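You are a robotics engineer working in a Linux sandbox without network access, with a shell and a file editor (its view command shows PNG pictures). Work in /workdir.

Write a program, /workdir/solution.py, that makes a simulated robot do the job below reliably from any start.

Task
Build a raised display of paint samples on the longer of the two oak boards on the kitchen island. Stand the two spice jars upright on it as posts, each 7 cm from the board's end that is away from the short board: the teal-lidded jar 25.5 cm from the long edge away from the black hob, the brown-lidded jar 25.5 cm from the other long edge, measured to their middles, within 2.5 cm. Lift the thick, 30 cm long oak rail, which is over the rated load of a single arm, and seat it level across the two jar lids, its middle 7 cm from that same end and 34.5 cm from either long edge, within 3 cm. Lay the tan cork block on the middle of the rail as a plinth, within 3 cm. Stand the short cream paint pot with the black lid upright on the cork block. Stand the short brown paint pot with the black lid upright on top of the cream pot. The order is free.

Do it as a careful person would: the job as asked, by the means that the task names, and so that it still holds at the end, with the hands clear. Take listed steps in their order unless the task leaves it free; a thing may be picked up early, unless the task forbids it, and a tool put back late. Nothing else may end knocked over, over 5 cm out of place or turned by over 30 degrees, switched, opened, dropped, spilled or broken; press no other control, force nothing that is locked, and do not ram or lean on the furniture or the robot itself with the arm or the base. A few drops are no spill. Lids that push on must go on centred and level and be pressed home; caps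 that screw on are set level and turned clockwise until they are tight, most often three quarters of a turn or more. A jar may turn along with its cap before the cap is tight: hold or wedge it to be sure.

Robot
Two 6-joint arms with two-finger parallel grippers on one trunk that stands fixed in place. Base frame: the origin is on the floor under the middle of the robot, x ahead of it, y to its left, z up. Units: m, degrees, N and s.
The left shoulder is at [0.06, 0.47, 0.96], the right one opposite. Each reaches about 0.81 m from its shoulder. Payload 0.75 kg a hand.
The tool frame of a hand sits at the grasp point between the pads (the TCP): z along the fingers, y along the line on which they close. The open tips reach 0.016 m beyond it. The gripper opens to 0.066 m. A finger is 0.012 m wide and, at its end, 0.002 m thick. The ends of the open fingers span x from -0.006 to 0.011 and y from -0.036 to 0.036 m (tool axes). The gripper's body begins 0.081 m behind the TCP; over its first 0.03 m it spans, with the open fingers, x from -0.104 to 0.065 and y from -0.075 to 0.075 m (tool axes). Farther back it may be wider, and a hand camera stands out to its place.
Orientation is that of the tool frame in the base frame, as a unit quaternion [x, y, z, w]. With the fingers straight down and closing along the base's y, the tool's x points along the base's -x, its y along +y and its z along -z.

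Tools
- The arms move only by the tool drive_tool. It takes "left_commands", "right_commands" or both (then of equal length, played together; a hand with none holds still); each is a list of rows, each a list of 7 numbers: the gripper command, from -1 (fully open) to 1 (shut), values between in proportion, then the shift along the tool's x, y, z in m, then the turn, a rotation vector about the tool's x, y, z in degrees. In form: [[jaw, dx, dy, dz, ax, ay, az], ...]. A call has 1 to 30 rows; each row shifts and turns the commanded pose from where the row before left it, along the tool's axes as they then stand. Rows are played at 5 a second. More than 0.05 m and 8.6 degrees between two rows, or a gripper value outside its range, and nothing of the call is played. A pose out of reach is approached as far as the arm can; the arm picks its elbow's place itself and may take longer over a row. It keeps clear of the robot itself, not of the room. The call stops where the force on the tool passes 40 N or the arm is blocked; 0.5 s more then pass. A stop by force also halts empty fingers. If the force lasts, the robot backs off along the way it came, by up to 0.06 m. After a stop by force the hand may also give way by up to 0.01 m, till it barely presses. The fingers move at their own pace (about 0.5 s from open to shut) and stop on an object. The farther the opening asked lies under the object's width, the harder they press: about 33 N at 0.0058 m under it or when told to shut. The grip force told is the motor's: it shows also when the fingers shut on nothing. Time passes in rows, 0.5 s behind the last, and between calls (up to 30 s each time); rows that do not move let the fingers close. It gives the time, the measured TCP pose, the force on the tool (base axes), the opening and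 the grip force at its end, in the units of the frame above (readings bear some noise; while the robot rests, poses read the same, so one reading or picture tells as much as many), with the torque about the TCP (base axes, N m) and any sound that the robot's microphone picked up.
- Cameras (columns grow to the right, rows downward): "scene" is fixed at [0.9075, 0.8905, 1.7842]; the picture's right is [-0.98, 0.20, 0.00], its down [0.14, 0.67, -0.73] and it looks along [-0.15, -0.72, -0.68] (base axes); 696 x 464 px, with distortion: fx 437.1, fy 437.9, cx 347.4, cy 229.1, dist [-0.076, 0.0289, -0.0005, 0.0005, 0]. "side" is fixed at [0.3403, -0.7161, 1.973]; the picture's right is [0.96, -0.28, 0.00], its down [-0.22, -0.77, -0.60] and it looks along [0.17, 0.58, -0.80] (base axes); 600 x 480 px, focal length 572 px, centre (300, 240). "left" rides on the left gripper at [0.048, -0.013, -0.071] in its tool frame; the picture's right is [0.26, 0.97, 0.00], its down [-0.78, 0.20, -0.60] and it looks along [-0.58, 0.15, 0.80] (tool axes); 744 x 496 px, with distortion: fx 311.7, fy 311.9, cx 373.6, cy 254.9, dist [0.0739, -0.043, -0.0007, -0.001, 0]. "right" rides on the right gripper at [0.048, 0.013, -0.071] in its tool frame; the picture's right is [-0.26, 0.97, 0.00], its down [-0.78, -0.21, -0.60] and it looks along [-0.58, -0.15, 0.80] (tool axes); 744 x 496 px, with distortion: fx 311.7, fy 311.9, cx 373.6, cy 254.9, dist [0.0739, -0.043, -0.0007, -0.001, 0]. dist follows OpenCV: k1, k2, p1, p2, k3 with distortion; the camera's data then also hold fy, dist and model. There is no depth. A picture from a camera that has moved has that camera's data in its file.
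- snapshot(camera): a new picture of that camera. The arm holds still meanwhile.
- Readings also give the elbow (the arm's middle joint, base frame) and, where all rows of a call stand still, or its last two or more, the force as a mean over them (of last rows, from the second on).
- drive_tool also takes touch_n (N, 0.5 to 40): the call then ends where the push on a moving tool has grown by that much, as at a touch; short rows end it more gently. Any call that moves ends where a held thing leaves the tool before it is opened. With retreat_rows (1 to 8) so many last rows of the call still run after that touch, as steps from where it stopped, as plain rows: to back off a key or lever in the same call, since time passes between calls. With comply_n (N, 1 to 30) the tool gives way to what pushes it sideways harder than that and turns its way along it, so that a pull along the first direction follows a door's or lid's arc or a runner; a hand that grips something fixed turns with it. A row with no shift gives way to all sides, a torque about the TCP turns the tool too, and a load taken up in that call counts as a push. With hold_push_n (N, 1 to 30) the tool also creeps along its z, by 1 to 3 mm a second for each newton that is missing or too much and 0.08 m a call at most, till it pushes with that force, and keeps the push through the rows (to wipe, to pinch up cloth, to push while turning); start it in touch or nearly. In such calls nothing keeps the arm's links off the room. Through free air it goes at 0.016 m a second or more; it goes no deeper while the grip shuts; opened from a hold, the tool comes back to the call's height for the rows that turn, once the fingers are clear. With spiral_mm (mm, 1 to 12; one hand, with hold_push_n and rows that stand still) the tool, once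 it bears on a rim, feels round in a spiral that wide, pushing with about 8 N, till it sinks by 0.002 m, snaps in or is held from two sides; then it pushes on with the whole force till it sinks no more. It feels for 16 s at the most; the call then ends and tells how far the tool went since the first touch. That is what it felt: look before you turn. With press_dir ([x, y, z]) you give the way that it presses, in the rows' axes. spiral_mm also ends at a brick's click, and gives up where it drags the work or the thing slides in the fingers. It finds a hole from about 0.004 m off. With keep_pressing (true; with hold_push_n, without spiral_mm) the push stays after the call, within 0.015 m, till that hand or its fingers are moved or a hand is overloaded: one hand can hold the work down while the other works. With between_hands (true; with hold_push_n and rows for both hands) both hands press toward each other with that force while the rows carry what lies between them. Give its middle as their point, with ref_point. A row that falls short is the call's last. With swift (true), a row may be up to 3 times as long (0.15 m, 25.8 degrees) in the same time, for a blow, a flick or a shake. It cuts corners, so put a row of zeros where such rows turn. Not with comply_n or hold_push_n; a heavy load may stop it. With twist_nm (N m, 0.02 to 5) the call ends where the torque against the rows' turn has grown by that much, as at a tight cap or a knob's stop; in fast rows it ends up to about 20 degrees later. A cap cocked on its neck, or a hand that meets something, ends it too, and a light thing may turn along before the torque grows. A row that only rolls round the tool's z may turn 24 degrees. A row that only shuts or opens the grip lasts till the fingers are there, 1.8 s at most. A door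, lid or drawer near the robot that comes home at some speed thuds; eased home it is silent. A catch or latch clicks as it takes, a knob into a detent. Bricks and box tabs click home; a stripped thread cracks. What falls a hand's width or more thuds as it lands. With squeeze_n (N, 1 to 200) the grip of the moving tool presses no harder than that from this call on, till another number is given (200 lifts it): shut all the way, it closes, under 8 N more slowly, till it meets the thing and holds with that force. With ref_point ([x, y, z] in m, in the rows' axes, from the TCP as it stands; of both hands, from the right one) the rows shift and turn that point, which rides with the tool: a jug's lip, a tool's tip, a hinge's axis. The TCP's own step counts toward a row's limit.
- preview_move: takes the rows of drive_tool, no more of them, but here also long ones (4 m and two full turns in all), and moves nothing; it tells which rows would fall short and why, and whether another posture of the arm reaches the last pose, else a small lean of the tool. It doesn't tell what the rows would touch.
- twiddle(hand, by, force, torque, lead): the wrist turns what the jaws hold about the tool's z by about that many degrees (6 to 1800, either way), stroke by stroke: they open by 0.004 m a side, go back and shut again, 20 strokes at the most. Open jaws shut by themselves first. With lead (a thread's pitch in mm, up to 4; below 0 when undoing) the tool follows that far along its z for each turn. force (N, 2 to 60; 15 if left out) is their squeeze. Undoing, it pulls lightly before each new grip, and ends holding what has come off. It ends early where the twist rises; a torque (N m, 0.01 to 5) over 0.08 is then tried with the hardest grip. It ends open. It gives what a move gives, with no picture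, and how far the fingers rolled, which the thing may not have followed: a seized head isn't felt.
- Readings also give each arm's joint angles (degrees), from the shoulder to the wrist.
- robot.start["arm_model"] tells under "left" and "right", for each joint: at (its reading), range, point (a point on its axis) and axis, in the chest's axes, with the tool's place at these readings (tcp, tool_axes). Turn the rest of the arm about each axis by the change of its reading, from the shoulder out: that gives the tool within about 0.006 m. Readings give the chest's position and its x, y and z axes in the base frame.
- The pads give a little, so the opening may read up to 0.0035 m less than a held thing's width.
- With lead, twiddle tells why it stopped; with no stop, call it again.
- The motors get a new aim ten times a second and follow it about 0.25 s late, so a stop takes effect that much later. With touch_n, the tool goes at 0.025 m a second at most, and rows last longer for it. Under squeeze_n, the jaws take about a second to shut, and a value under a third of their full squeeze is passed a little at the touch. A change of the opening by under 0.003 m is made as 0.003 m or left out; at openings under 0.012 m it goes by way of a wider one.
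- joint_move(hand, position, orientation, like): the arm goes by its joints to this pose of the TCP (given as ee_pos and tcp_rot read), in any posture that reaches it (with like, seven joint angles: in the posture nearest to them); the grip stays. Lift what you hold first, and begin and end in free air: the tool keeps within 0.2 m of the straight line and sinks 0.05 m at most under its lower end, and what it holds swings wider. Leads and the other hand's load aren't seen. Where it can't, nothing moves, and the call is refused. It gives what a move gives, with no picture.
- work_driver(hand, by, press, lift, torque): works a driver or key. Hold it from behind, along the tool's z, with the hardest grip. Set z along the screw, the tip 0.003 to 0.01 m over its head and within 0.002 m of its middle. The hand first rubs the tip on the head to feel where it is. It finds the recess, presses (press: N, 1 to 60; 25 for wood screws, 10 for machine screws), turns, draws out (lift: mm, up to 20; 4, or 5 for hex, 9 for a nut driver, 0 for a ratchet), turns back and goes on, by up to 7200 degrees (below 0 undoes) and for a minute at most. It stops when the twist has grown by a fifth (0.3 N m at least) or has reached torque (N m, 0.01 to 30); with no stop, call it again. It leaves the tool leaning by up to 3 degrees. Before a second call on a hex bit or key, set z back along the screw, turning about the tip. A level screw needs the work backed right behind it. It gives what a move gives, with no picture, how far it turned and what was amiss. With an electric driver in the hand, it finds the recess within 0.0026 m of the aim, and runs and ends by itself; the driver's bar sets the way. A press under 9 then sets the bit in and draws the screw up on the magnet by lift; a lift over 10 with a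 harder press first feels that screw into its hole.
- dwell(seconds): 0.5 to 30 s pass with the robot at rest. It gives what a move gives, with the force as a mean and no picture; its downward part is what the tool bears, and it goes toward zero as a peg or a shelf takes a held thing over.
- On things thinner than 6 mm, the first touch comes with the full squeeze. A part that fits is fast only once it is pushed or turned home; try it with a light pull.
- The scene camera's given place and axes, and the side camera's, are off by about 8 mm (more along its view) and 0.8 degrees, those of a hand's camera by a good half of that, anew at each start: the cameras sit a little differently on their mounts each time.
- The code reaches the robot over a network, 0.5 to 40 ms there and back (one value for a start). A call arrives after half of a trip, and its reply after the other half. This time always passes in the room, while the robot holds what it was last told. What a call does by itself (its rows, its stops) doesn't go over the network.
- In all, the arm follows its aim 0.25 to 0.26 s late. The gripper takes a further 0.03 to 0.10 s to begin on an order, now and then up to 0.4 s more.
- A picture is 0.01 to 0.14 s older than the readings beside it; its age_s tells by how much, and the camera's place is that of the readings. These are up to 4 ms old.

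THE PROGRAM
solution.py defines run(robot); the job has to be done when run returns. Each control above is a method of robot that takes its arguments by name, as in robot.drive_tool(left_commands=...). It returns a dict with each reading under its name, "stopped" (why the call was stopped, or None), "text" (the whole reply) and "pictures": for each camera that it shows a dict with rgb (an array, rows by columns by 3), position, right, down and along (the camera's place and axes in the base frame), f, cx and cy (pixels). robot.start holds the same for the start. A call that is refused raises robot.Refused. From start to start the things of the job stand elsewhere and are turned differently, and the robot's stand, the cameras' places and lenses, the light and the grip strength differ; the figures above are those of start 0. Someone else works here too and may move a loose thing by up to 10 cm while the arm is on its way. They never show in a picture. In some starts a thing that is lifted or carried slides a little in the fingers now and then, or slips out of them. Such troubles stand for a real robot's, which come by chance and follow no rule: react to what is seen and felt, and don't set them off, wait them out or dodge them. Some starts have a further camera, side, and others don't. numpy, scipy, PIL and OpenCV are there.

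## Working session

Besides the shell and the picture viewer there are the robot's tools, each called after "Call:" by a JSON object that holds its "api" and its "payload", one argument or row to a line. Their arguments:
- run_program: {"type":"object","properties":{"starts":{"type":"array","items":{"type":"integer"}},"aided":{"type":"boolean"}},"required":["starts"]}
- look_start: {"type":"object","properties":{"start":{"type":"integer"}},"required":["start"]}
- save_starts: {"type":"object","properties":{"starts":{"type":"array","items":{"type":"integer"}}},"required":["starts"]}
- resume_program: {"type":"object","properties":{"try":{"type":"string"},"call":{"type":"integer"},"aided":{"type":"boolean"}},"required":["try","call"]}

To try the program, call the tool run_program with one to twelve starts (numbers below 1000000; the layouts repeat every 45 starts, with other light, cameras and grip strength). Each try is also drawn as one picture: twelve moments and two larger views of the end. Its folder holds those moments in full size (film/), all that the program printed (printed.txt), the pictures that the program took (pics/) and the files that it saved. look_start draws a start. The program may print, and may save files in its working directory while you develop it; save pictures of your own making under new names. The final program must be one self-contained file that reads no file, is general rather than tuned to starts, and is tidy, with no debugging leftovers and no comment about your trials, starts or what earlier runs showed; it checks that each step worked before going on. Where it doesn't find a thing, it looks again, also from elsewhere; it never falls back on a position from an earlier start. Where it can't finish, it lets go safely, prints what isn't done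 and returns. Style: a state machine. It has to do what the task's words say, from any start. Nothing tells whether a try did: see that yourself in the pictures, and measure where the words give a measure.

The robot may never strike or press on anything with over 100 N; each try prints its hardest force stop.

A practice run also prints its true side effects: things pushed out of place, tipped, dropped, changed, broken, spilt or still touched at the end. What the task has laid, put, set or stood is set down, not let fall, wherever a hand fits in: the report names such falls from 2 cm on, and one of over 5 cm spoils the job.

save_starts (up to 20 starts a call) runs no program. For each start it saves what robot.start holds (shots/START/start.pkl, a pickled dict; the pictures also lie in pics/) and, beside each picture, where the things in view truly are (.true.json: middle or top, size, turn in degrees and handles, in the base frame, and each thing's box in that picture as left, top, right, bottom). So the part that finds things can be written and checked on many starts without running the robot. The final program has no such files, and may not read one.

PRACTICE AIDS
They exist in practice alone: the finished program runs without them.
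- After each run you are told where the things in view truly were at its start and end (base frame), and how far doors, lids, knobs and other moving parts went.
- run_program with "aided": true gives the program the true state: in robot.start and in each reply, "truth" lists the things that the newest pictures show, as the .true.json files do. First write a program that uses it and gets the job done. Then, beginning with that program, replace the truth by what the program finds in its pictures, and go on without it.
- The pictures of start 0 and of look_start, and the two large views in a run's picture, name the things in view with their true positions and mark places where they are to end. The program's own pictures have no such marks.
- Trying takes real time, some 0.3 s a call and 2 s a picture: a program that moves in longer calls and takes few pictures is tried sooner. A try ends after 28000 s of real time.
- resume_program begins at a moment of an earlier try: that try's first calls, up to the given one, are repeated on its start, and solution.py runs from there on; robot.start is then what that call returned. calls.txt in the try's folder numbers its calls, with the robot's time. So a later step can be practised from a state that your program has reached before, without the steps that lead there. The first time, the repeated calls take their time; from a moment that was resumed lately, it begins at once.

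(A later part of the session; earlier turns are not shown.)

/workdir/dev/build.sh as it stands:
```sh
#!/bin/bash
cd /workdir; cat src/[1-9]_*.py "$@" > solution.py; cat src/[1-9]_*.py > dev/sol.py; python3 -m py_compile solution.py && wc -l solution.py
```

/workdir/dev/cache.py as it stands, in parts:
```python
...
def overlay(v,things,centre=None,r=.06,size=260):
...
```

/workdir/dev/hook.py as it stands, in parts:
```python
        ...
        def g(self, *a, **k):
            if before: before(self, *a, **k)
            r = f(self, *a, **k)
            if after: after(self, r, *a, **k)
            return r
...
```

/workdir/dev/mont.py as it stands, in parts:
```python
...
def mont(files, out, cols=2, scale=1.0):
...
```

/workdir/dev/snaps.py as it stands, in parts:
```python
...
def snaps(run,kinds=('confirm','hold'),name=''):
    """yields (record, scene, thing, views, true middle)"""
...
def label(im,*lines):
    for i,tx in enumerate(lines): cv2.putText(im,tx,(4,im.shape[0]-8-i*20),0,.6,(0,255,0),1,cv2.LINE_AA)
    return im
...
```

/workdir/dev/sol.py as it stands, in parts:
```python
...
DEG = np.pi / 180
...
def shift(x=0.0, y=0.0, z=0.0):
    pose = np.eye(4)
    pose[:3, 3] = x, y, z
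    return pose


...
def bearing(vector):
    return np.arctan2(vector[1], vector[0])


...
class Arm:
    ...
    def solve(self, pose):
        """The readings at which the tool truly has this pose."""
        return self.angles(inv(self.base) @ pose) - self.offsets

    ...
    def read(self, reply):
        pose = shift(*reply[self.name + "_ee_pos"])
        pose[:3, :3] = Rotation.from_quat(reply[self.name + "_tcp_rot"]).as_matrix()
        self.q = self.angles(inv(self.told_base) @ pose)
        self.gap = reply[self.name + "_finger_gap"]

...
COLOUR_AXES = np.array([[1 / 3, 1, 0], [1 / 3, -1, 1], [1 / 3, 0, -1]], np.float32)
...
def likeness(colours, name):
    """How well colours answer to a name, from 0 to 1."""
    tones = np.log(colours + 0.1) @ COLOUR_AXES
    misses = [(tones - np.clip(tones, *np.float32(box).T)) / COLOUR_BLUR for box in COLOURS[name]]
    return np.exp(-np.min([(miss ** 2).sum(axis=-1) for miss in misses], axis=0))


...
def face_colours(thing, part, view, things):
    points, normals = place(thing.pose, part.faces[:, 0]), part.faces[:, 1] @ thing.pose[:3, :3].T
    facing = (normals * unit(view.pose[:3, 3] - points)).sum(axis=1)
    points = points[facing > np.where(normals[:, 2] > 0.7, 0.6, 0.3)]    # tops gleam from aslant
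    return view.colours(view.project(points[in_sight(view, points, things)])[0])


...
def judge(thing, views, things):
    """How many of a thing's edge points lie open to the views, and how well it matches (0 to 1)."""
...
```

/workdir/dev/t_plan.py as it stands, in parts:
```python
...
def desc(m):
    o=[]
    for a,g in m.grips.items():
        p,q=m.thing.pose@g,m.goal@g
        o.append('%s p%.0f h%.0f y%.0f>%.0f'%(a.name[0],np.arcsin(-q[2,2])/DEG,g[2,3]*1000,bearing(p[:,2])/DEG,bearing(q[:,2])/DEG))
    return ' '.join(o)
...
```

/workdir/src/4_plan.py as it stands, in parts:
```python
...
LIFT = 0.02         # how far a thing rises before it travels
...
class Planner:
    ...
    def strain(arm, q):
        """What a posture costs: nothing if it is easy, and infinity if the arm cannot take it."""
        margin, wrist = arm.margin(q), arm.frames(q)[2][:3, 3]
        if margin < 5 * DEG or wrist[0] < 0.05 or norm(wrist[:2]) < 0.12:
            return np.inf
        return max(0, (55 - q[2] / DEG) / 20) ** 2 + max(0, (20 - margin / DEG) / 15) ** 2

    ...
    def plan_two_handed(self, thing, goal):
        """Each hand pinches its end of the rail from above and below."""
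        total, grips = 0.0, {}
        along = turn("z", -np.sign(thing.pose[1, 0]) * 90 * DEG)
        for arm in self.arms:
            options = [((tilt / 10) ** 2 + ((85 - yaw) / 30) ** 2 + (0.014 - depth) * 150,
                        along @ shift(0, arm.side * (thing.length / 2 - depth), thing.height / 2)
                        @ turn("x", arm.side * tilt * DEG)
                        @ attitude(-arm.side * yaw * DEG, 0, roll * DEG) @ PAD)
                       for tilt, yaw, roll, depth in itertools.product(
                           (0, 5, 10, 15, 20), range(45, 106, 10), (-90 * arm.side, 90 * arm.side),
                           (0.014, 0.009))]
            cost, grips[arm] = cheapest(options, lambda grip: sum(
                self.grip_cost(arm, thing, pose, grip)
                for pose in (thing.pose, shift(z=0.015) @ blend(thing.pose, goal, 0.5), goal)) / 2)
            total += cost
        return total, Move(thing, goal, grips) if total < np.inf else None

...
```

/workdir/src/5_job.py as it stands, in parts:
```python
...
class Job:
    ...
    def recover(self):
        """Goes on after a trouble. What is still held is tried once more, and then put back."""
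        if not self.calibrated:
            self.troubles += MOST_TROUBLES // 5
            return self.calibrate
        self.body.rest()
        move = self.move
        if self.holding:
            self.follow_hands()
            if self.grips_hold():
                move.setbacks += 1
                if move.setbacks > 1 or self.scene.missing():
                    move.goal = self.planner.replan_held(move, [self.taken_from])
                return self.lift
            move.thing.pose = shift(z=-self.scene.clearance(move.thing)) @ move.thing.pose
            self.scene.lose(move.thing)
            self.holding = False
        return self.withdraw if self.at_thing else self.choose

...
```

```bash
cd /workdir; python3 - <<'E'
import re
p='src/4_plan.py'; s=open(p).read()
s=s.replace("max(0, (55 - q[2] / DEG) / 20) ** 2","max(0, (60 - q[2] / DEG) / 18) ** 2")
s=s.replace("((85 - yaw) / 30) ** 2","((80 - yaw) / 40) ** 2")
open(p,'w').write(s)
p='src/5_job.py'; s=open(p).read()
s=s.replace("if move.setbacks > 1 or","if move.setbacks > 2 or").replace("is tried once more, and then put back","is tried twice more, then put back")
open(p,'w').write(s)
p='dev/t_plan.py'; s=open(p).read()
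s=s.replace("o.append('%s p%.0f h%.0f y%.0f>%.0f'%(a.name[0],np.arcsin(-q[2,2])/DEG,g[2,3]*1000,bearing(p[:,2])/DEG,bearing(q[:,2])/DEG))","o.append('%s p%.0f y%.0f e%.0f'%(a.name[0],np.arcsin(-q[2,2])/DEG,bearing(q[:,2])/DEG,min(a.solve(p)[2],a.solve(shift(z=LIFT)@q)[2])/DEG))")
open(p,'w').write(s)
E
bash dev/build.sh dev/hook.py dev/tail.py; cd dev; export OMP_NUM_THREADS=1; (timeout 560 python3 t_plan.py $(seq 0 22) > /tmp/p1.txt 2>&1 & timeout 560 python3 t_plan.py $(seq 23 44) > /tmp/p2.txt 2>&1; wait); cat /tmp/p1.txt /tmp/p2.txt | wc -l; grep -c PARK /tmp/p?.txt; grep -h TROUBLE /tmp/p?.txt; grep -hE "^(0|2|3|8|21|25|31|32|38|40|44) " /tmp/p?.txt
```

```text
1698 solution.py
45
/tmp/p0.txt:0
/tmp/p1.txt:2
/tmp/p2.txt:0
8 [0.34 0.04] [0.1  0.14] 9s teal 0.8 l p70 h56 y-34>-104 12| brow 0.1 r p60 h56 y57>50 11| rail 2.4 l p5 h20 y-85>-85 r p10 h20 y85>85 13| cork 0.8 l p35 h23 y-0>-90 33| TROUBLE the left arm finds no clear path
0 [0.34 0.04] [0.11 0.16] 9s teal 0.2 l p60 h56 y-34>-29 12| brow 0.1 r p60 h56 y57>50 11| rail 2.4 l p5 h20 y-85>-85 r p10 h20 y85>85 13| cork 0.8 l p35 h23 y0>-90 33| crea 0.7 l p35 h30 y-95>-51 25| brow 0.2 r p35 h30 y61>55 13|
2 [0.4  0.04] [0.13 0.19] 8s teal 0.0 l p60 h56 y-30>-40 11| brow 0.0 r p50 h57 y23>46 21| rail 2.6 l p5 h20 y-85>-85 r p10 h20 y75>75 13| cork 0.9 l p35 h23 y0>-90 33| crea 0.2 l p35 h30 y-57>-47 23| brow 0.2 r p25 h31 y43>52 13|
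8 [0.34 0.04] [0.1  0.14] 9s teal 0.8 l p70 h56 y-34>-104 12| brow 0.1 r p60 h56 y57>50 11| rail 2.4 l p5 h20 y-85>-85 r p10 h20 y85>85 13| cork 0.8 l p35 h23 y-0>-90 33| TROUBLE the left arm finds no clear path
32 [ 0.4  -0.01] [0.14 0.22] 7s teal 0.0 l p50 h57 y-50>-44 11| brow 0.0 r p50 h57 y18>43 21| rail 2.7 l p5 h20 y-85>-85 r p10 h20 y85>85 13| cork 0.9 l p35 h23 y-0>-90 23| crea 0.2 l p40 h30 y-59>-50 24| brow 0.2 r p35 h30 y52>49 13|
38 [0.4  0.09] [0.21 0.26] 7s teal 0.0 l p60 h56 y-24>-36 11| brow 0.1 r p60 h56 y58>49 11| rail 3.2 l p10 h20 y-85>-85 r p10 h20 y75>75 12| cork 1.4 l p35 h23 y-0>-90 23| crea 0.1 l p50 h30 y-27>-44 22| brow 0.9 r p20 h38 y18>54 12|
40 [0.34 0.14] [0.16 0.15] 10s teal 0.0 l p60 h56 y-20>-35 11| brow 0.1 r p60 h56 y65>56 11| rail 2.6 l p5 h20 y-85>-85 r p10 h20 y75>75 12| cork 1.4 l p60 h23 y-0>-90 22| crea 1.0 l p40 h30 y-113>-43 24| brow 1.6 l p25 h38 y-31>-58 33|
44 [ 0.34 -0.01] [0.17 0.16] 7s teal 0.0 l p60 h56 y-39>-48 11| brow 0.1 r p60 h56 y22>46 21| rail 2.4 l p5 h20 y-85>-85 r p10 h20 y85>85 13| cork 0.9 l p35 h23 y-0>-90 23| crea 0.5 l p35 h30 y-96>-54 24| brow 0.1 r p40 h30 y-5>53 13|
0 [0.34 0.04] [0.11 0.16] 16s teal 0.1 l p60 y-29 e98 12| brow 0.0 r p60 y50 e84 11| crea PARK 0.2 l p50 y-11 e106 12| rail 2.4 l p5 y-95 e62 r p10 y85 e66 31| cork 0.7 l p35 y-90 e78 33| crea 0.0 l p40 y-51 e80 24| brow 0.1 r p30 y55 e63 13|
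2 [0.4  0.04] [0.13 0.19] 10s teal 0.0 l p60 y-40 e89 11| brow 0.0 r p50 y46 e85 21| rail 3.4 l p5 y-85 e55 r p4 y55 e79 12| cork 0.8 l p35 y-90 e64 33| crea 0.0 l p35 y-47 e76 23| brow 0.0 r p25 y52 e59 13|
3 [0.4  0.09] [0.18 0.14] 15s teal 0.0 l p60 y-36 e97 11| brow 0.0 r p60 y49 e59 11| rail 3.4 l p5 y-85 e58 r p4 y55 e71 13| cork 1.2 l p30 y-90 e77 33| crea 0.4 l p35 y-44 e58 23| brow 0.6 r p20 y54 e46 13|
8 [0.34 0.04] [0.1  0.14] 14s crea PARK 0.8 l p40 y-86 e86 24| teal 0.0 l p60 y-44 e99 31| brow 0.0 r p60 y50 e84 11| rail 2.4 l p5 y-95 e62 r p10 y85 e66 13| cork 0.7 l p35 y-90 e78 33| crea 0.0 l p40 y-51 e80 24| brow 0.1 r p30 y55 e63 12|
21 [0.4  0.04] [0.29 0.26] 7s teal 0.0 l p60 y-40 e89 11| brow 0.0 r p50 y46 e85 21| rail 3.5 l p5 y-85 e55 r p4 y55 e79 12| cork 0.8 l p35 y-90 e64 33| crea 0.0 l p40 y-47 e70 22| brow 0.0 r p25 y52 e59 13|
25 [0.34 0.04] [0.24 0.17] 7s teal 0.0 l p60 y-44 e99 11| brow 0.0 r p60 y50 e84 11| rail 2.4 l p5 y-85 e76 r p10 y85 e66 13| cork 0.7 l p35 y-90 e78 33| crea 0.1 l p50 y-51 e67 33| brow 0.1 r p30 y55 e63 13|
31 [0.4  0.09] [0.14 0.13] 14s teal 0.0 l p60 y-36 e97 11| brow 0.0 r p60 y49 e59 11| rail 3.4 l p5 y-85 e58 r p4 y55 e71 13| cork 1.2 l p30 y-90 e77 33| crea 0.5 l p30 y-59 e70 24| brow 0.6 r p20 y54 e46 13|
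32 [ 0.4  -0.01] [0.14 0.22] 8s teal 0.0 l p50 y-44 e90 11| brow 0.0 r p50 y43 e95 21| rail 3.2 l p5 y-85 e50 r p10 y75 e66 13| cork 0.7 l p35 y-80 e60 33| crea 0.0 l p35 y-50 e64 24| brow 0.0 r p35 y49 e59 13|
38 [0.4  0.09] [0.21 0.26] 10s teal 0.0 l p60 y-36 e97 11| brow 0.0 r p60 y49 e59 11| rail 4.4 l p5 y-85 e58 r p4 y55 e71 13| cork 1.2 l p30 y-90 e77 33| crea 0.1 l p50 y-44 e68 23| brow 0.6 r p20 y54 e46 13|
40 [0.34 0.14] [0.16 0.15] 11s teal 0.0 l p60 y-35 e113 11| brow 0.0 r p50 y56 e70 21| rail 3.8 l p5 y-85 e79 r p5 y65 e72 13| cork 1.4 l p60 y-90 e73 22| crea 0.1 l p35 y-43 e88 24| brow 0.8 l p25 y-58 e47 43|
44 [ 0.34 -0.01] [0.17 0.16] 8s teal 0.0 l p60 y-48 e89 11| brow 0.0 r p60 y46 e94 21| rail 2.4 l p5 y-85 e71 r p10 y85 e72 13| cork 0.7 l p35 y-90 e67 33| crea 0.0 l p40 y-54 e68 24| brow 0.0 r p40 y53 e63 13|
```

Call:
{"api": "run_program", "payload": {
  "starts": [35,36,37,38,39,40,41,42,43,44,47,48],
  "aided": true
}}

```text
start 35: the program ran to its end; ended at 492 s after 302 calls; force stops 0; side effects: none; picture: runs/016_start35/film.png
truly, at the start (base frame, m): spice jar middle [0.39, 0.25, 0.954], turned 180.0 degrees; long oak board top [0.884, 0.05, 0.904], turned 180.0 degrees; spice jar middle [0.39, -0.17, 0.954], turned 180.0 degrees; oak plinth rail middle [0.57, 0.04, 1.034], turned -90.0 degrees; cork sanding block middle [0.4, 0.34, 0.918], turned 180.0 degrees; cream touch-up paint pot middle [0.581, 0.245, 0.928], turned 33.0 degrees; brown touch-up paint pot middle [0.41, -0.26, 0.928], turned 180.0 degrees; lid middle [0.39, 0.25, 0.998], turned 180.0 degrees; lid middle [0.39, -0.17, 0.998], turned 180.0 degrees; white cable drum middle [0.57, 0.04, 0.959], turned 180.0 degrees
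truly, at the end (base frame, m): spice jar middle [0.41, 0.13, 0.954], turned 167.0 degrees; long oak board top [0.884, 0.05, 0.904], turned 180.0 degrees; spice jar middle [0.41, -0.053, 0.954], turned 173.0 degrees; oak plinth rail middle [0.41, 0.04, 1.027], turned -90.0 degrees; cork sanding block middle [0.412, 0.037, 1.061], turned 90.0 degrees; cream touch-up paint pot middle [0.412, 0.038, 1.099], turned 20.0 degrees; brown touch-up paint pot middle [0.411, 0.038, 1.147], turned -167.0 degrees; lid middle [0.41, 0.13, 0.998], turned 167.0 degrees; lid middle [0.41, -0.053, 0.998], turned 173.0 degrees
truly, parts that move: right island door turns from 0 (shut) to 100 (open) degrees: 0 at the start, 0 to 0 on the way, 0 at the end
The display is built.

start 36: the program ran to its end; ended at 503 s after 317 calls; force stops 0; side effects: none; picture: runs/016_start36/film.png
truly, at the start (base frame, m): spice jar middle [0.39, 0.25, 0.954], turned -180.0 degrees; long oak board top [0.884, 0.05, 0.904], turned -180.0 degrees; spice jar middle [0.39, -0.17, 0.954], turned -180.0 degrees; oak plinth rail middle [0.57, 0.04, 1.034], turned -90.0 degrees; cork sanding block middle [0.4, 0.34, 0.918], turned -180.0 degrees; cream touch-up paint pot middle [0.536, 0.3, 0.928], turned -13.0 degrees; brown touch-up paint pot middle [0.41, -0.26, 0.928], turned -180.0 degrees; lid middle [0.39, 0.25, 0.998], turned 180.0 degrees; lid middle [0.39, -0.17, 0.998], turned 180.0 degrees; white cable drum middle [0.57, 0.04, 0.959], turned 180.0 degrees
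truly, at the end (base frame, m): spice jar middle [0.413, 0.129, 0.954], turned 169.0 degrees; long oak board top [0.884, 0.05, 0.904], turned -180.0 degrees; spice jar middle [0.415, -0.052, 0.954], turned -157.0 degrees; oak plinth rail middle [0.414, 0.042, 1.027], turned -89.0 degrees; cork sanding block middle [0.415, 0.04, 1.061], turned 90.0 degrees; cream touch-up paint pot middle [0.413, 0.042, 1.099], turned -29.0 degrees; brown touch-up paint pot middle [0.416, 0.042, 1.147], turned -141.0 degrees; lid middle [0.413, 0.129, 0.998], turned 169.0 degrees; lid middle [0.415, -0.052, 0.998], turned -157.0 degrees
The display is built.

start 37: the program ran to its end; ended at 490 s after 298 calls; force stops 0; side effects: none; picture: runs/016_start37/film.png
truly, at the start (base frame, m): spice jar middle [0.39, 0.3, 0.954], turned 180.0 degrees; long oak board top [0.884, 0.1, 0.904], turned 180.0 degrees; spice jar middle [0.39, -0.12, 0.954], turned 180.0 degrees; oak plinth rail middle [0.57, 0.09, 1.034], turned -90.0 degrees; cork sanding block middle [0.4, 0.39, 0.918], turned 180.0 degrees; cream touch-up paint pot middle [0.581, 0.342, 0.928], turned -164.0 degrees; brown touch-up paint pot middle [0.41, -0.21, 0.928], turned 180.0 degrees; lid middle [0.39, 0.3, 0.998], turned 180.0 degrees; lid middle [0.39, -0.12, 0.998], turned 180.0 degrees; white cable drum middle [0.57, 0.09, 0.959], turned -180.0 degrees
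truly, at the end (base frame, m): spice jar middle [0.41, 0.177, 0.954], turned 166.0 degrees; long oak board top [0.884, 0.1, 0.904], turned -180.0 degrees; spice jar middle [0.411, -0.003, 0.954], turned 172.0 degrees; oak plinth rail middle [0.415, 0.087, 1.027], turned -90.0 degrees; cork sanding block middle [0.414, 0.085, 1.061], turned 89.0 degrees; cream touch-up paint pot middle [0.415, 0.086, 1.099], turned 178.0 degrees; brown touch-up paint pot middle [0.415, 0.084, 1.147], turned -144.0 degrees; lid middle [0.41, 0.177, 0.998], turned 166.0 degrees
truly, parts that move: right island door turns from 0 (shut) to 100 (open) degrees: 0 at the start, 0 to 0 on the way, 0 at the end
The display is built.

start 38: the program ran to its end; ended at 499 s after 319 calls; force stops 0; side effects: none; picture: runs/016_start38/film.png
truly, at the start (base frame, m): spice jar middle [0.44, 0.3, 0.954], turned 180.0 degrees; long oak board top [0.934, 0.1, 0.904], turned 180.0 degrees; spice jar middle [0.44, -0.12, 0.954], turned 180.0 degrees; oak plinth rail middle [0.62, 0.09, 1.034], turned -90.0 degrees; cork sanding block middle [0.45, 0.39, 0.918], turned 180.0 degrees; cream touch-up paint pot middle [0.604, 0.351, 0.928], turned -43.0 degrees; brown touch-up paint pot middle [0.46, -0.21, 0.928], turned 180.0 degrees; lid middle [0.44, 0.3, 0.998], turned 180.0 degrees; lid middle [0.44, -0.12, 0.998], turned 180.0 degrees
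truly, at the end (base frame, m): spice jar middle [0.461, 0.177, 0.954], turned 166.0 degrees; long oak board top [0.934, 0.1, 0.904], turned 180.0 degrees; spice jar middle [0.462, -0.002, 0.954], turned 172.0 degrees; oak plinth rail middle [0.463, 0.088, 1.027], turned -90.0 degrees; cork sanding block middle [0.463, 0.088, 1.061], turned 89.0 degrees; cream touch-up paint pot middle [0.461, 0.093, 1.099], turned -59.0 degrees; brown touch-up paint pot middle [0.461, 0.091, 1.147], turned -174.0 degrees; lid middle [0.461, 0.177, 0.998], turned 166.0 degrees
The display is built.

start 39: the program ran to its end; ended at 375 s after 274 calls; force stops 0; side effects: none; picture: runs/016_start39/film.png
truly, at the start (base frame, m): spice jar middle [0.39, 0.25, 0.954], turned -180.0 degrees; long oak board top [0.884, 0.05, 0.904], turned -180.0 degrees; spice jar middle [0.39, -0.17, 0.954], turned -180.0 degrees; oak plinth rail middle [0.57, 0.04, 1.034], turned -90.0 degrees; cork sanding block middle [0.4, 0.34, 0.918], turned -180.0 degrees; cream touch-up paint pot middle [0.523, 0.265, 0.928], turned 19.0 degrees; brown touch-up paint pot middle [0.41, -0.26, 0.928], turned -180.0 degrees; lid middle [0.39, 0.25, 0.998], turned 180.0 degrees; lid middle [0.39, -0.17, 0.998], turned 180.0 degrees; white cable drum middle [0.57, 0.04, 0.959], turned 180.0 degrees
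truly, at the end (base frame, m): spice jar middle [0.413, 0.124, 0.954], turned 171.0 degrees; long oak board top [0.884, 0.05, 0.904], turned -180.0 degrees; spice jar middle [0.387, -0.169, 0.954], turned -176.0 degrees; oak plinth rail middle [0.57, 0.04, 1.034], turned -90.0 degrees; cork sanding block middle [0.4, 0.34, 0.918], turned -180.0 degrees; cream touch-up paint pot middle [0.523, 0.265, 0.928], turned 19.0 degrees; brown touch-up paint pot middle [0.41, -0.26, 0.928], turned -180.0 degrees; lid middle [0.387, -0.169, 0.998], turned -176.0 degrees; lid middle [0.413, 0.124, 0.998], turned 171.0 degrees
Trouble in set_down: nothing was felt under the brown-lidded jar
Trouble in set_down: nothing was felt under the brown-lidded jar
Trouble in set_down: nothing was felt under the brown-lidded jar
Trouble in set_down: nothing was felt under the brown-lidded jar
Trouble in set_down: nothing was felt under the brown-lidded jar
Trouble in set_down: nothing was felt under the brown-lidded jar
Trouble in set_down: nothing was felt under the brown-lidded jar
Trouble in set_down: nothing was felt under the brown-lidded jar
Trouble in set_down: nothing was felt under the brown-lidded jar
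Trouble in set_down: nothing was felt under the brown-lidded jar
Trouble in setting down: nothing was felt under the brown-lidded jar
Not done: placing the brown-lidded jar, placing the rail, placing the cork block, placing the cream pot, placing the brown pot

start 40: the program ran to its end; ended at 462 s after 298 calls; force stops 0; side effects: none; picture: runs/016_start40/film.png
truly, at the start (base frame, m): spice jar middle [0.39, 0.35, 0.954], turned 180.0 degrees; long oak board top [0.884, 0.15, 0.904], turned 180.0 degrees; spice jar middle [0.39, -0.07, 0.954], turned 180.0 degrees; oak plinth rail middle [0.57, 0.14, 1.034], turned -90.0 degrees; cork sanding block middle [0.4, 0.44, 0.918], turned 180.0 degrees; cream touch-up paint pot middle [0.504, 0.285, 0.928], turned -66.0 degrees; brown touch-up paint pot middle [0.41, -0.16, 0.928], turned 180.0 degrees; lid middle [0.39, 0.35, 0.998], turned 180.0 degrees; white cable drum middle [0.57, 0.14, 0.959], turned -180.0 degrees; lid middle [0.39, -0.07, 0.998], turned 180.0 degrees
truly, at the end (base frame, m): spice jar middle [0.413, 0.226, 0.954], turned 165.0 degrees; long oak board top [0.884, 0.15, 0.904], turned -180.0 degrees; spice jar middle [0.411, 0.045, 0.954], turned -145.0 degrees; oak plinth rail middle [0.411, 0.14, 1.027], turned -89.0 degrees; cork sanding block middle [0.412, 0.141, 1.061], turned 90.0 degrees; cream touch-up paint pot middle [0.414, 0.142, 1.099], turned -11.0 degrees; brown touch-up paint pot middle [0.416, 0.14, 1.147], turned 153.0 degrees; lid middle [0.413, 0.226, 0.998], turned 165.0 degrees; lid middle [0.411, 0.045, 0.998], turned -145.0 degrees; white cable drum middle [0.57, 0.14, 0.959], turned 180.0 degrees
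The display is built.

start 41: the program ran to its end; ended at 462 s after 291 calls; force stops 0; side effects: none; picture: runs/016_start41/film.png
truly, at the start (base frame, m): spice jar middle [0.39, 0.25, 0.954], turned -180.0 degrees; long oak board top [0.884, 0.05, 0.904], turned -180.0 degrees; spice jar middle [0.39, -0.17, 0.954], turned -180.0 degrees; oak plinth rail middle [0.57, 0.04, 1.034], turned -90.0 degrees; cork sanding block middle [0.4, 0.34, 0.918], turned -180.0 degrees; cream touch-up paint pot middle [0.58, 0.266, 0.928], turned 80.0 degrees; brown touch-up paint pot middle [0.41, -0.26, 0.928], turned -180.0 degrees; lid middle [0.39, 0.25, 0.998], turned 180.0 degrees; lid middle [0.39, -0.17, 0.998], turned 180.0 degrees; white cable drum middle [0.57, 0.04, 0.959], turned 180.0 degrees
truly, at the end (base frame, m): spice jar middle [0.414, 0.126, 0.954], turned 170.0 degrees; long oak board top [0.884, 0.05, 0.904], turned 180.0 degrees; spice jar middle [0.412, -0.054, 0.954], turned 173.0 degrees; oak plinth rail middle [0.413, 0.038, 1.027], turned -90.0 degrees; cork sanding block middle [0.415, 0.036, 1.061], turned 90.0 degrees; cream touch-up paint pot middle [0.418, 0.037, 1.099], turned 66.0 degrees; brown touch-up paint pot middle [0.417, 0.036, 1.147], turned -127.0 degrees; lid middle [0.414, 0.126, 0.998], turned 170.0 degrees; lid middle [0.412, -0.054, 0.998], turned 173.0 degrees
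truly, parts that move: right island door turns from 0 (shut) to 100 (open) degrees: 0 at the start, 0 to 0 on the way, 0 at the end
The display is built.

start 42: the program ran to its end; ended at 457 s after 285 calls; force stops 0; side effects: none; picture: runs/016_start42/film.png
truly, at the start (base frame, m): spice jar middle [0.39, 0.2, 0.954], turned -180.0 degrees; long oak board top [0.884, 0.0, 0.904], turned -180.0 degrees; spice jar middle [0.39, -0.22, 0.954], turned -180.0 degrees; oak plinth rail middle [0.57, -0.01, 1.034], turned -90.0 degrees; cork sanding block middle [0.4, 0.29, 0.918], turned -180.0 degrees; cream touch-up paint pot middle [0.564, 0.167, 0.928], turned 138.0 degrees; brown touch-up paint pot middle [0.41, -0.31, 0.928], turned -180.0 degrees; lid middle [0.39, 0.2, 0.998], turned 180.0 degrees; lid middle [0.39, -0.22, 0.998], turned 180.0 degrees; white cable drum middle [0.57, -0.01, 0.959], turned 180.0 degrees
truly, at the end (base frame, m): spice jar middle [0.412, 0.079, 0.954], turned 172.0 degrees; long oak board top [0.884, 0.0, 0.904], turned -180.0 degrees; spice jar middle [0.412, -0.103, 0.954], turned -155.0 degrees; oak plinth rail middle [0.412, -0.01, 1.027], turned -91.0 degrees; cork sanding block middle [0.412, -0.01, 1.061], turned 89.0 degrees; cream touch-up paint pot middle [0.412, -0.011, 1.099], turned 145.0 degrees; brown touch-up paint pot middle [0.412, -0.012, 1.147], turned 178.0 degrees; lid middle [0.412, -0.103, 0.998], turned -155.0 degrees; lid middle [0.412, 0.079, 0.998], turned 172.0 degrees
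The display is built.

start 43: the program ran to its end; ended at 472 s after 293 calls; force stops 0; side effects: none; picture: runs/016_start43/film.png
truly, at the start (base frame, m): spice jar middle [0.39, 0.25, 0.954], turned -180.0 degrees; long oak board top [0.884, 0.05, 0.904], turned -180.0 degrees; spice jar middle [0.39, -0.17, 0.954], turned -180.0 degrees; oak plinth rail middle [0.57, 0.04, 1.034], turned -90.0 degrees; cork sanding block middle [0.4, 0.34, 0.918], turned -180.0 degrees; cream touch-up paint pot middle [0.601, 0.34, 0.928], turned -33.0 degrees; brown touch-up paint pot middle [0.41, -0.26, 0.928], turned -180.0 degrees; lid middle [0.39, 0.25, 0.998], turned 180.0 degrees; lid middle [0.39, -0.17, 0.998], turned 180.0 degrees; white cable drum middle [0.57, 0.04, 0.959], turned -180.0 degrees
truly, at the end (base frame, m): spice jar middle [0.413, 0.126, 0.954], turned 170.0 degrees; long oak board top [0.884, 0.05, 0.904], turned -180.0 degrees; spice jar middle [0.411, -0.051, 0.954], turned 173.0 degrees; oak plinth rail middle [0.41, 0.038, 1.027], turned -91.0 degrees; cork sanding block middle [0.412, 0.036, 1.061], turned 88.0 degrees; cream touch-up paint pot middle [0.412, 0.037, 1.099], turned -58.0 degrees; brown touch-up paint pot middle [0.413, 0.037, 1.147], turned -141.0 degrees; lid middle [0.413, 0.126, 0.998], turned 170.0 degrees; lid middle [0.411, -0.051, 0.998], turned 173.0 degrees
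truly, parts that move: right island door turns from 0 (shut) to 100 (open) degrees: 0 at the start, 0 to 0 on the way, 0 at the end
The display is built.

start 44: the program ran to its end; ended at 481 s after 308 calls; force stops 0; side effects: none; picture: runs/016_start44/film.png
truly, at the start (base frame, m): spice jar middle [0.39, 0.2, 0.954], turned 180.0 degrees; long oak board top [0.884, 0.0, 0.904], turned 180.0 degrees; spice jar middle [0.39, -0.22, 0.954], turned 180.0 degrees; oak plinth rail middle [0.57, -0.01, 1.034], turned -90.0 degrees; cork sanding block middle [0.4, 0.29, 0.918], turned 180.0 degrees; cream touch-up paint pot middle [0.514, 0.146, 0.928], turned -138.0 degrees; brown touch-up paint pot middle [0.41, -0.31, 0.928], turned 180.0 degrees; lid middle [0.39, -0.22, 0.998], turned 180.0 degrees; lid middle [0.39, 0.2, 0.998], turned 180.0 degrees
truly, at the end (base frame, m): spice jar middle [0.414, 0.075, 0.954], turned 171.0 degrees; long oak board top [0.884, 0.0, 0.904], turned -180.0 degrees; spice jar middle [0.413, -0.102, 0.954], turned -155.0 degrees; oak plinth rail middle [0.412, -0.011, 1.027], turned -89.0 degrees; cork sanding block middle [0.414, -0.015, 1.061], turned 90.0 degrees; cream touch-up paint pot middle [0.412, -0.014, 1.099], turned -130.0 degrees; brown touch-up paint pot middle [0.412, -0.016, 1.147], turned -122.0 degrees; lid middle [0.413, -0.102, 0.998], turned -155.0 degrees; lid middle [0.414, 0.075, 0.998], turned 171.0 degrees
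truly, parts that move: right island door turns from 0 (shut) to 100 (open) degrees: 0 at the start, 0 to 0 on the way, 0 at the end
The display is built.

start 47: the program ran to its end; ended at 476 s after 295 calls; force stops 0; side effects: none; picture: runs/016_start47/film.png
truly, at the start (base frame, m): spice jar middle [0.44, 0.25, 0.954], turned -180.0 degrees; long oak board top [0.934, 0.05, 0.904], turned -180.0 degrees; spice jar middle [0.44, -0.17, 0.954], turned -180.0 degrees; oak plinth rail middle [0.62, 0.04, 1.034], turned -90.0 degrees; cork sanding block middle [0.45, 0.34, 0.918], turned -180.0 degrees; cream touch-up paint pot middle [0.531, 0.228, 0.928], turned -20.0 degrees; brown touch-up paint pot middle [0.46, -0.26, 0.928], turned -180.0 degrees; lid middle [0.44, 0.25, 0.998], turned 180.0 degrees; lid middle [0.44, -0.17, 0.998], turned 180.0 degrees
truly, at the end (base frame, m): spice jar middle [0.462, 0.127, 0.954], turned 170.0 degrees; long oak board top [0.934, 0.05, 0.904], turned -180.0 degrees; spice jar middle [0.46, -0.053, 0.954], turned -157.0 degrees; oak plinth rail middle [0.459, 0.041, 1.027], turned -89.0 degrees; cork sanding block middle [0.459, 0.041, 1.061], turned 89.0 degrees; cream touch-up paint pot middle [0.46, 0.042, 1.099], turned -10.0 degrees; brown touch-up paint pot middle [0.46, 0.042, 1.147], turned -171.0 degrees; lid middle [0.462, 0.127, 0.998], turned 170.0 degrees; lid middle [0.46, -0.053, 0.998], turned -157.0 degrees
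The display is built.

start 48: the program ran to its end; ended at 468 s after 299 calls; force stops 0; side effects: none; picture: runs/016_start48/film.png
truly, at the start (base frame, m): spice jar middle [0.44, 0.3, 0.954], turned -180.0 degrees; long oak board top [0.934, 0.1, 0.904], turned -180.0 degrees; spice jar middle [0.44, -0.12, 0.954], turned -180.0 degrees; oak plinth rail middle [0.62, 0.09, 1.034], turned -90.0 degrees; cork sanding block middle [0.45, 0.39, 0.918], turned -180.0 degrees; cream touch-up paint pot middle [0.574, 0.227, 0.928], turned 89.0 degrees; brown touch-up paint pot middle [0.46, -0.21, 0.928], turned -180.0 degrees; lid middle [0.44, 0.3, 0.998], turned 180.0 degrees; lid middle [0.44, -0.12, 0.998], turned 180.0 degrees; white cable drum middle [0.62, 0.09, 0.959], turned 180.0 degrees
truly, at the end (base frame, m): spice jar middle [0.462, 0.177, 0.954], turned 167.0 degrees; long oak board top [0.934, 0.1, 0.904], turned 180.0 degrees; spice jar middle [0.462, -0.003, 0.954], turned 172.0 degrees; oak plinth rail middle [0.461, 0.09, 1.027], turned -89.0 degrees; cork sanding block middle [0.462, 0.089, 1.061], turned 90.0 degrees; cream touch-up paint pot middle [0.46, 0.091, 1.099], turned 145.0 degrees; brown touch-up paint pot middle [0.461, 0.089, 1.147], turned -174.0 degrees; lid middle [0.462, 0.177, 0.998], turned 167.0 degrees
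The display is built.
```

```bash
cd /workdir; mkdir -p keep/src_016; cp src/*.py keep/src_016/; grep -n -A62 "MOVE brown-lid" runs/016_start39/log.txt | head -75 | cut -c1-190
```

```text
40:[88 130s]   MOVE brown-lidded jar [ 62.8 -90.    0. ] right p50 y26>49
41-[88 130s] STATE approach
42-[93 141s]   confirm True brown-lidded jar [  43.3 -206.8   -1.5] yaw 0 tilt 0.0 err [2.  0.8 0. ] truetilt 0 (97, 0.86)
43-[93 141s] STATE grasp
44-[94 144s]     glide [0.1 0.5 2.7]
45-[94 144s]     settle [0.1 0.5 2.7]
46-[96 144s]   confirm True brown-lidded jar [  44.7 -207.    -1.5] yaw 0 tilt 0.0 err [3.4 0.6 0. ] truetilt 0 (80, 0.86)
47-[97 148s]     glide [0.5 0.5 2. ]
48-[97 148s]     settle [0.5 0.5 2. ]
49-[99 148s]   confirm True brown-lidded jar [  40.6 -207.3   -1.5] yaw 0 tilt 0.0 err [-0.7  0.3  0. ] truetilt 0 (69, 0.8)
50-[103 152s]     settle [0.3 0.2 0.6]
51-[104 153s]     grip [0.0417]
52-[106 154s] STATE lift
53-[107 156s]     glide [-0.2 -0.4  0.3]
54-[108 158s]     glide [-0.9  0.5  0.4]
55-[110 159s]   hold ok brown-lidded jar [  40.8 -205.6   19.5] yaw -0 tilt 0.2 err [-0.6 -0.1 -2. ] truetilt 0 [61.0, 0.68] gap [0.0417] dgrip [ 0.2  0.1 -0. ]
56-[110 159s] STATE lift
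57-[110 159s] STATE carry
58-[113 163s]   hold SLID brown-lidded jar [ 65.2 -85.4  -4.2] yaw 23 tilt 0.1 err [  2.    3.1 -27.7] truetilt 0 [53.0, 0.85] gap [0.0417] dgrip [-3.5 -1.7 26.3]
59-[113 163s] STATE lift
60-[114 165s]     glide [0.9 1.9 1.6]
61-[115 167s]     glide [ 0.2  1.6 -4. ]
62-[117 168s]   hold ok brown-lidded jar [ 65.2 -83.9  15.3] yaw 23 tilt 0.2 err [  2.    2.6 -28.2] truetilt 0 [53.0, 0.83] gap [0.0417] dgrip [0.2 0.  0. ]
63-[117 168s] STATE lift
64-[117 168s] STATE carry
65-[119 169s]   hold ok brown-lidded jar [ 65.3 -83.3  16.1] yaw 23 tilt 0.3 err [  2.    2.  -28.4] truetilt 1 [54.0, 0.8] gap [0.0417] dgrip [-0.  0.  0.]
66-[119 169s] STATE set_down
67-[120 171s]     glide [ 0.4  1.6 -3.1]
68-[121 172s]     settle [ 0.1  0.5 -1.5]
69-[123 173s]   hold ok brown-lidded jar [ 62.4 -90.1   8.8] yaw 23 tilt 0.2 err [  2.3   1.6 -27.7] truetilt 0 [54.0, 0.83] gap [0.0417] dgrip [0.3 0.2 0. ]
70-[124 175s]     glide [ 1.5 -0.   3.7]
71-[125 177s]     glide [ 0.4 -0.2  1.5]
72-[126 179s]     glide [ 0.3 -0.1  1.7]
73-[127 180s]     glide [ 0.1 -0.4  2.1]
74-[128 182s]     glide [-0.6 -0.7  1.9]
75-[128 182s] PRINT Trouble in set_down: nothing was felt under the brown-lidded jar
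76-[128 182s] STATE recover
77-[129 183s] STATE lift
78-[130 185s]     glide [0.4 0.6 0.1]
79-[131 187s]     glide [ 1.6  0.  -1.8]
80-[133 188s]   hold ok brown-lidded jar [ 63.7 -90.6  17.6] yaw 22 tilt 0.1 err [  2.4   2.1 -27.9] truetilt 0 [54.0, 0.79] gap [0.0417] dgrip [0. 0. 0.]
81-[133 188s] STATE lift
82-[133 188s] STATE carry
83-[135 190s]   hold ok brown-lidded jar [ 64.2 -90.   18.3] yaw 22 tilt 0.0 err [  2.9   2.6 -28.2] truetilt 0 [54.0, 0.81] gap [0.0417] dgrip [-0.7  0.1  0. ]
84-[135 190s] STATE set_down
85-[136 191s]     glide [0.5 0.6 4.5]
86-[137 192s]     settle [ 0.5  0.3 -1.3]
87-[139 193s]   hold ok brown-lidded jar [ 62.6 -89.7   8.2] yaw 23 tilt 0.3 err [  2.5   1.8 -28.3] truetilt 1 [54.0, 0.83] gap [0.0417] dgrip [ 0.3 -0.   0. ]
88-[140 195s]     glide [0.2 0.8 1.3]
89-[141 197s]     glide [ 0.6 -0.5  0.6]
90-[142 198s]     glide [-0.  -0.9 -0.4]
91-[143 200s]     glide [-0.1 -1.1  0.6]
92-[144 202s]     glide [-0.5 -0.9  0.2]
93-[144 202s] PRINT Trouble in set_down: nothing was felt under the brown-lidded jar
94-[144 202s] STATE recover
95-[145 202s] STATE lift
96-[146 204s]     glide [-0.2 -0.4 -2.1]
97-[147 206s]     glide [ 1.  -0.4 -3.2]
98-[149 207s]   hold ok brown-lidded jar [ 62.8 -92.2  16.4] yaw 22 tilt 0.5 err [  1.7   1.8 -28.1] truetilt 0 [54.0, 0.8] gap [0.0417] dgrip [0.1 0.1 0. ]
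99-[149 207s] STATE lift
100-[149 207s] STATE carry
101-[151 209s]   hold ok brown-lidded jar [ 62.6 -91.5  17.3] yaw 22 tilt 0.4 err [  1.5   2.4 -28.2] truetilt 0 [54.0, 0.78] gap [0.0417] dgrip [ 0.4 -0.3  0. ]
102-[151 209s] STATE set_down
```

```bash
cd /workdir/dev; cat t_show.py; cat snaps.py | head -40; cat t_slid.py
```

```text
from snaps import *
# t_show.py run:name:i,j,...  
ims=[]
for a in sys.argv[1:]:
    run,name,idx=a.split(':'); D=list(snaps('../runs/'+run,name=name))
    for i in map(int,idx.split(',')):
        s,S,t,V,mid=D[i]
        for v in V[:1]:
            cs=[np.log(face_colours(t,p,v,S.things)+.1)@COLOUR_AXES for p in t.parts]
            ims.append(label(overlay(v,S.things)[:380,110:640].copy(),'%s %s %s %d %.2f'%(run[4:],os.path.basename(v.file)[:-4],s['kind'],*judge(t,[v],S.things)),'wood %s'%v.wood.round(),*['%.2f %.2f %.2f'%tuple(np.median(c,0)) for c in cs if len(c)]))
mont(ims,'../view/a.png',min(4,len(ims)),.75)
from cache import *
KEY={'tea':'spice','rai':'oak pl','cor':'cork','cre':'cream','cab':'white'}
def snaps(run,kinds=('confirm','hold'),name=''):
    """yields (record, scene, thing, views, true middle)"""
    L=load(run); shots=[(kw['camera'],r) for n,kw,r in L['calls'] if n=='snapshot']; f=open(run+'/snaps.pkl','rb'); arms={h:Arm(h,L['start']) for h in ('left','right')}
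    while True:
        try: s=pickle.load(f)
        except EOFError: return
        if s['kind'] not in kinds or name not in s['thing']: continue
        S=Scene(); V=[]
        for t,p in zip(S.things,s['poses']): t.pose=p
        for d in s['views']:
            a=arms[d['arm']]; a.base,a.offsets,a.mount=d['cal']; a.gap=d['gap']; v=View(a,picture(shots[d['n']][1],a.name)); v.wood=measure_wood(v,S.things,d['wood']); v.file=shots[d['n']][1]['file']; V.append(v)
        t=[t for t in S.things if t.name==s['thing']][0]; s['after']=t.pose; mid=None
        if t.pose is None: t.pose=s['before']
        if s['truth'] and t.pose is not None:
            b=np.array([x for x in s['start_truth'] if x['name']=='long oak board'][0]['top'])-[.5353,.0124,0]; key=KEY.get(t.name[:3]) or ('spice' if 'jar' in t.name else 'brown')
            c=[np.array(x['centre'])-b for x in s['truth'] if x['name'].startswith(key)]
            if c: mid=min(c,key=lambda p:norm(p-t.middle))+(.0015*UP if 'jar' in t.name else 0)
        yield s,S,t,V,mid
def label(im,*lines):
    for i,tx in enumerate(lines): cv2.putText(im,tx,(4,im.shape[0]-8-i*20),0,.6,(0,255,0),1,cv2.LINE_AA)
    return im
if __name__=='__main__':
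    ims=[]
    for s,S,t,V,mid in snaps(sys.argv[1],name=sys.argv[2] if len(sys.argv)>2 else ''):
        for v in V[:2]:
            cs=[np.log(face_colours(t,p,v,S.things)+.1)@COLOUR_AXES for p in t.parts]
            ims.append(label(overlay(v,S.things)[:380,110:640].copy(),'%s %s %d %.2f'%(os.path.basename(v.file)[:-4],s['kind'],*judge(t,[v],S.things)),'wood %s'%v.wood.round(),*['%.2f %.2f %.2f'%tuple(np.median(c,0)) for c in cs if len(c)]))
    k=int(sys.argv[3]) if len(sys.argv)>3 else 0
    print(len(ims)); mont(ims[k:k+int(sys.argv[4]) if len(sys.argv)>4 else k+12],'../view/a.png',4,.75)
from snaps import *
for run in sys.argv[1:]:
    for s,S,t,V,mid in snaps(run,('hold',)):
        t.pose=s['before']
        if mid is None or not .005<norm(t.middle-mid)<.05: continue
        e=(t.middle-mid)*1000; r=S.refit_held(t,V); print(run[-11:],os.path.basename(V[0].file)[:5],t.name[:7],e.round(),r,((t.middle-mid)*1000).round(),'tilt %.0f'%(np.arccos(min(1,t.pose[2,2]))/DEG))
```

```bash
cd /workdir/dev; cat > t_pair.py <<'E'
from snaps import *
ims=[]
for a in sys.argv[1:]:
    run,name,idx=a.split(':'); D=list(snaps('../runs/'+run,name=name))
    for i in map(int,idx.split(',')):
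        s,S,t,V,mid=D[i]; v=V[0]
        ims.append(v.rgb[:420,150:600,::-1].copy())
        for p in (s['before'],s['after']):
            t.pose=p; cs=[face_colours(t,p,v,S.things) for p in t.parts]
            ims.append(label(overlay(v,[t])[:420,150:600].copy(),'%d %.2f'%judge(t,[v],S.things),'wood %s'%v.wood.round(),*['%.2f %.2f %.2f'%tuple(np.median(np.log(c+.1)@COLOUR_AXES,0))+' n%d %.2f'%(len(c),likeness(c,p.colour).mean()) for c,p in zip(cs,t.parts) if len(c)]))
mont(ims,'../view/a.png',3,1)
E
python3 t_pair.py 016_start39:brown-lid:4
```

```text
(no output)
```

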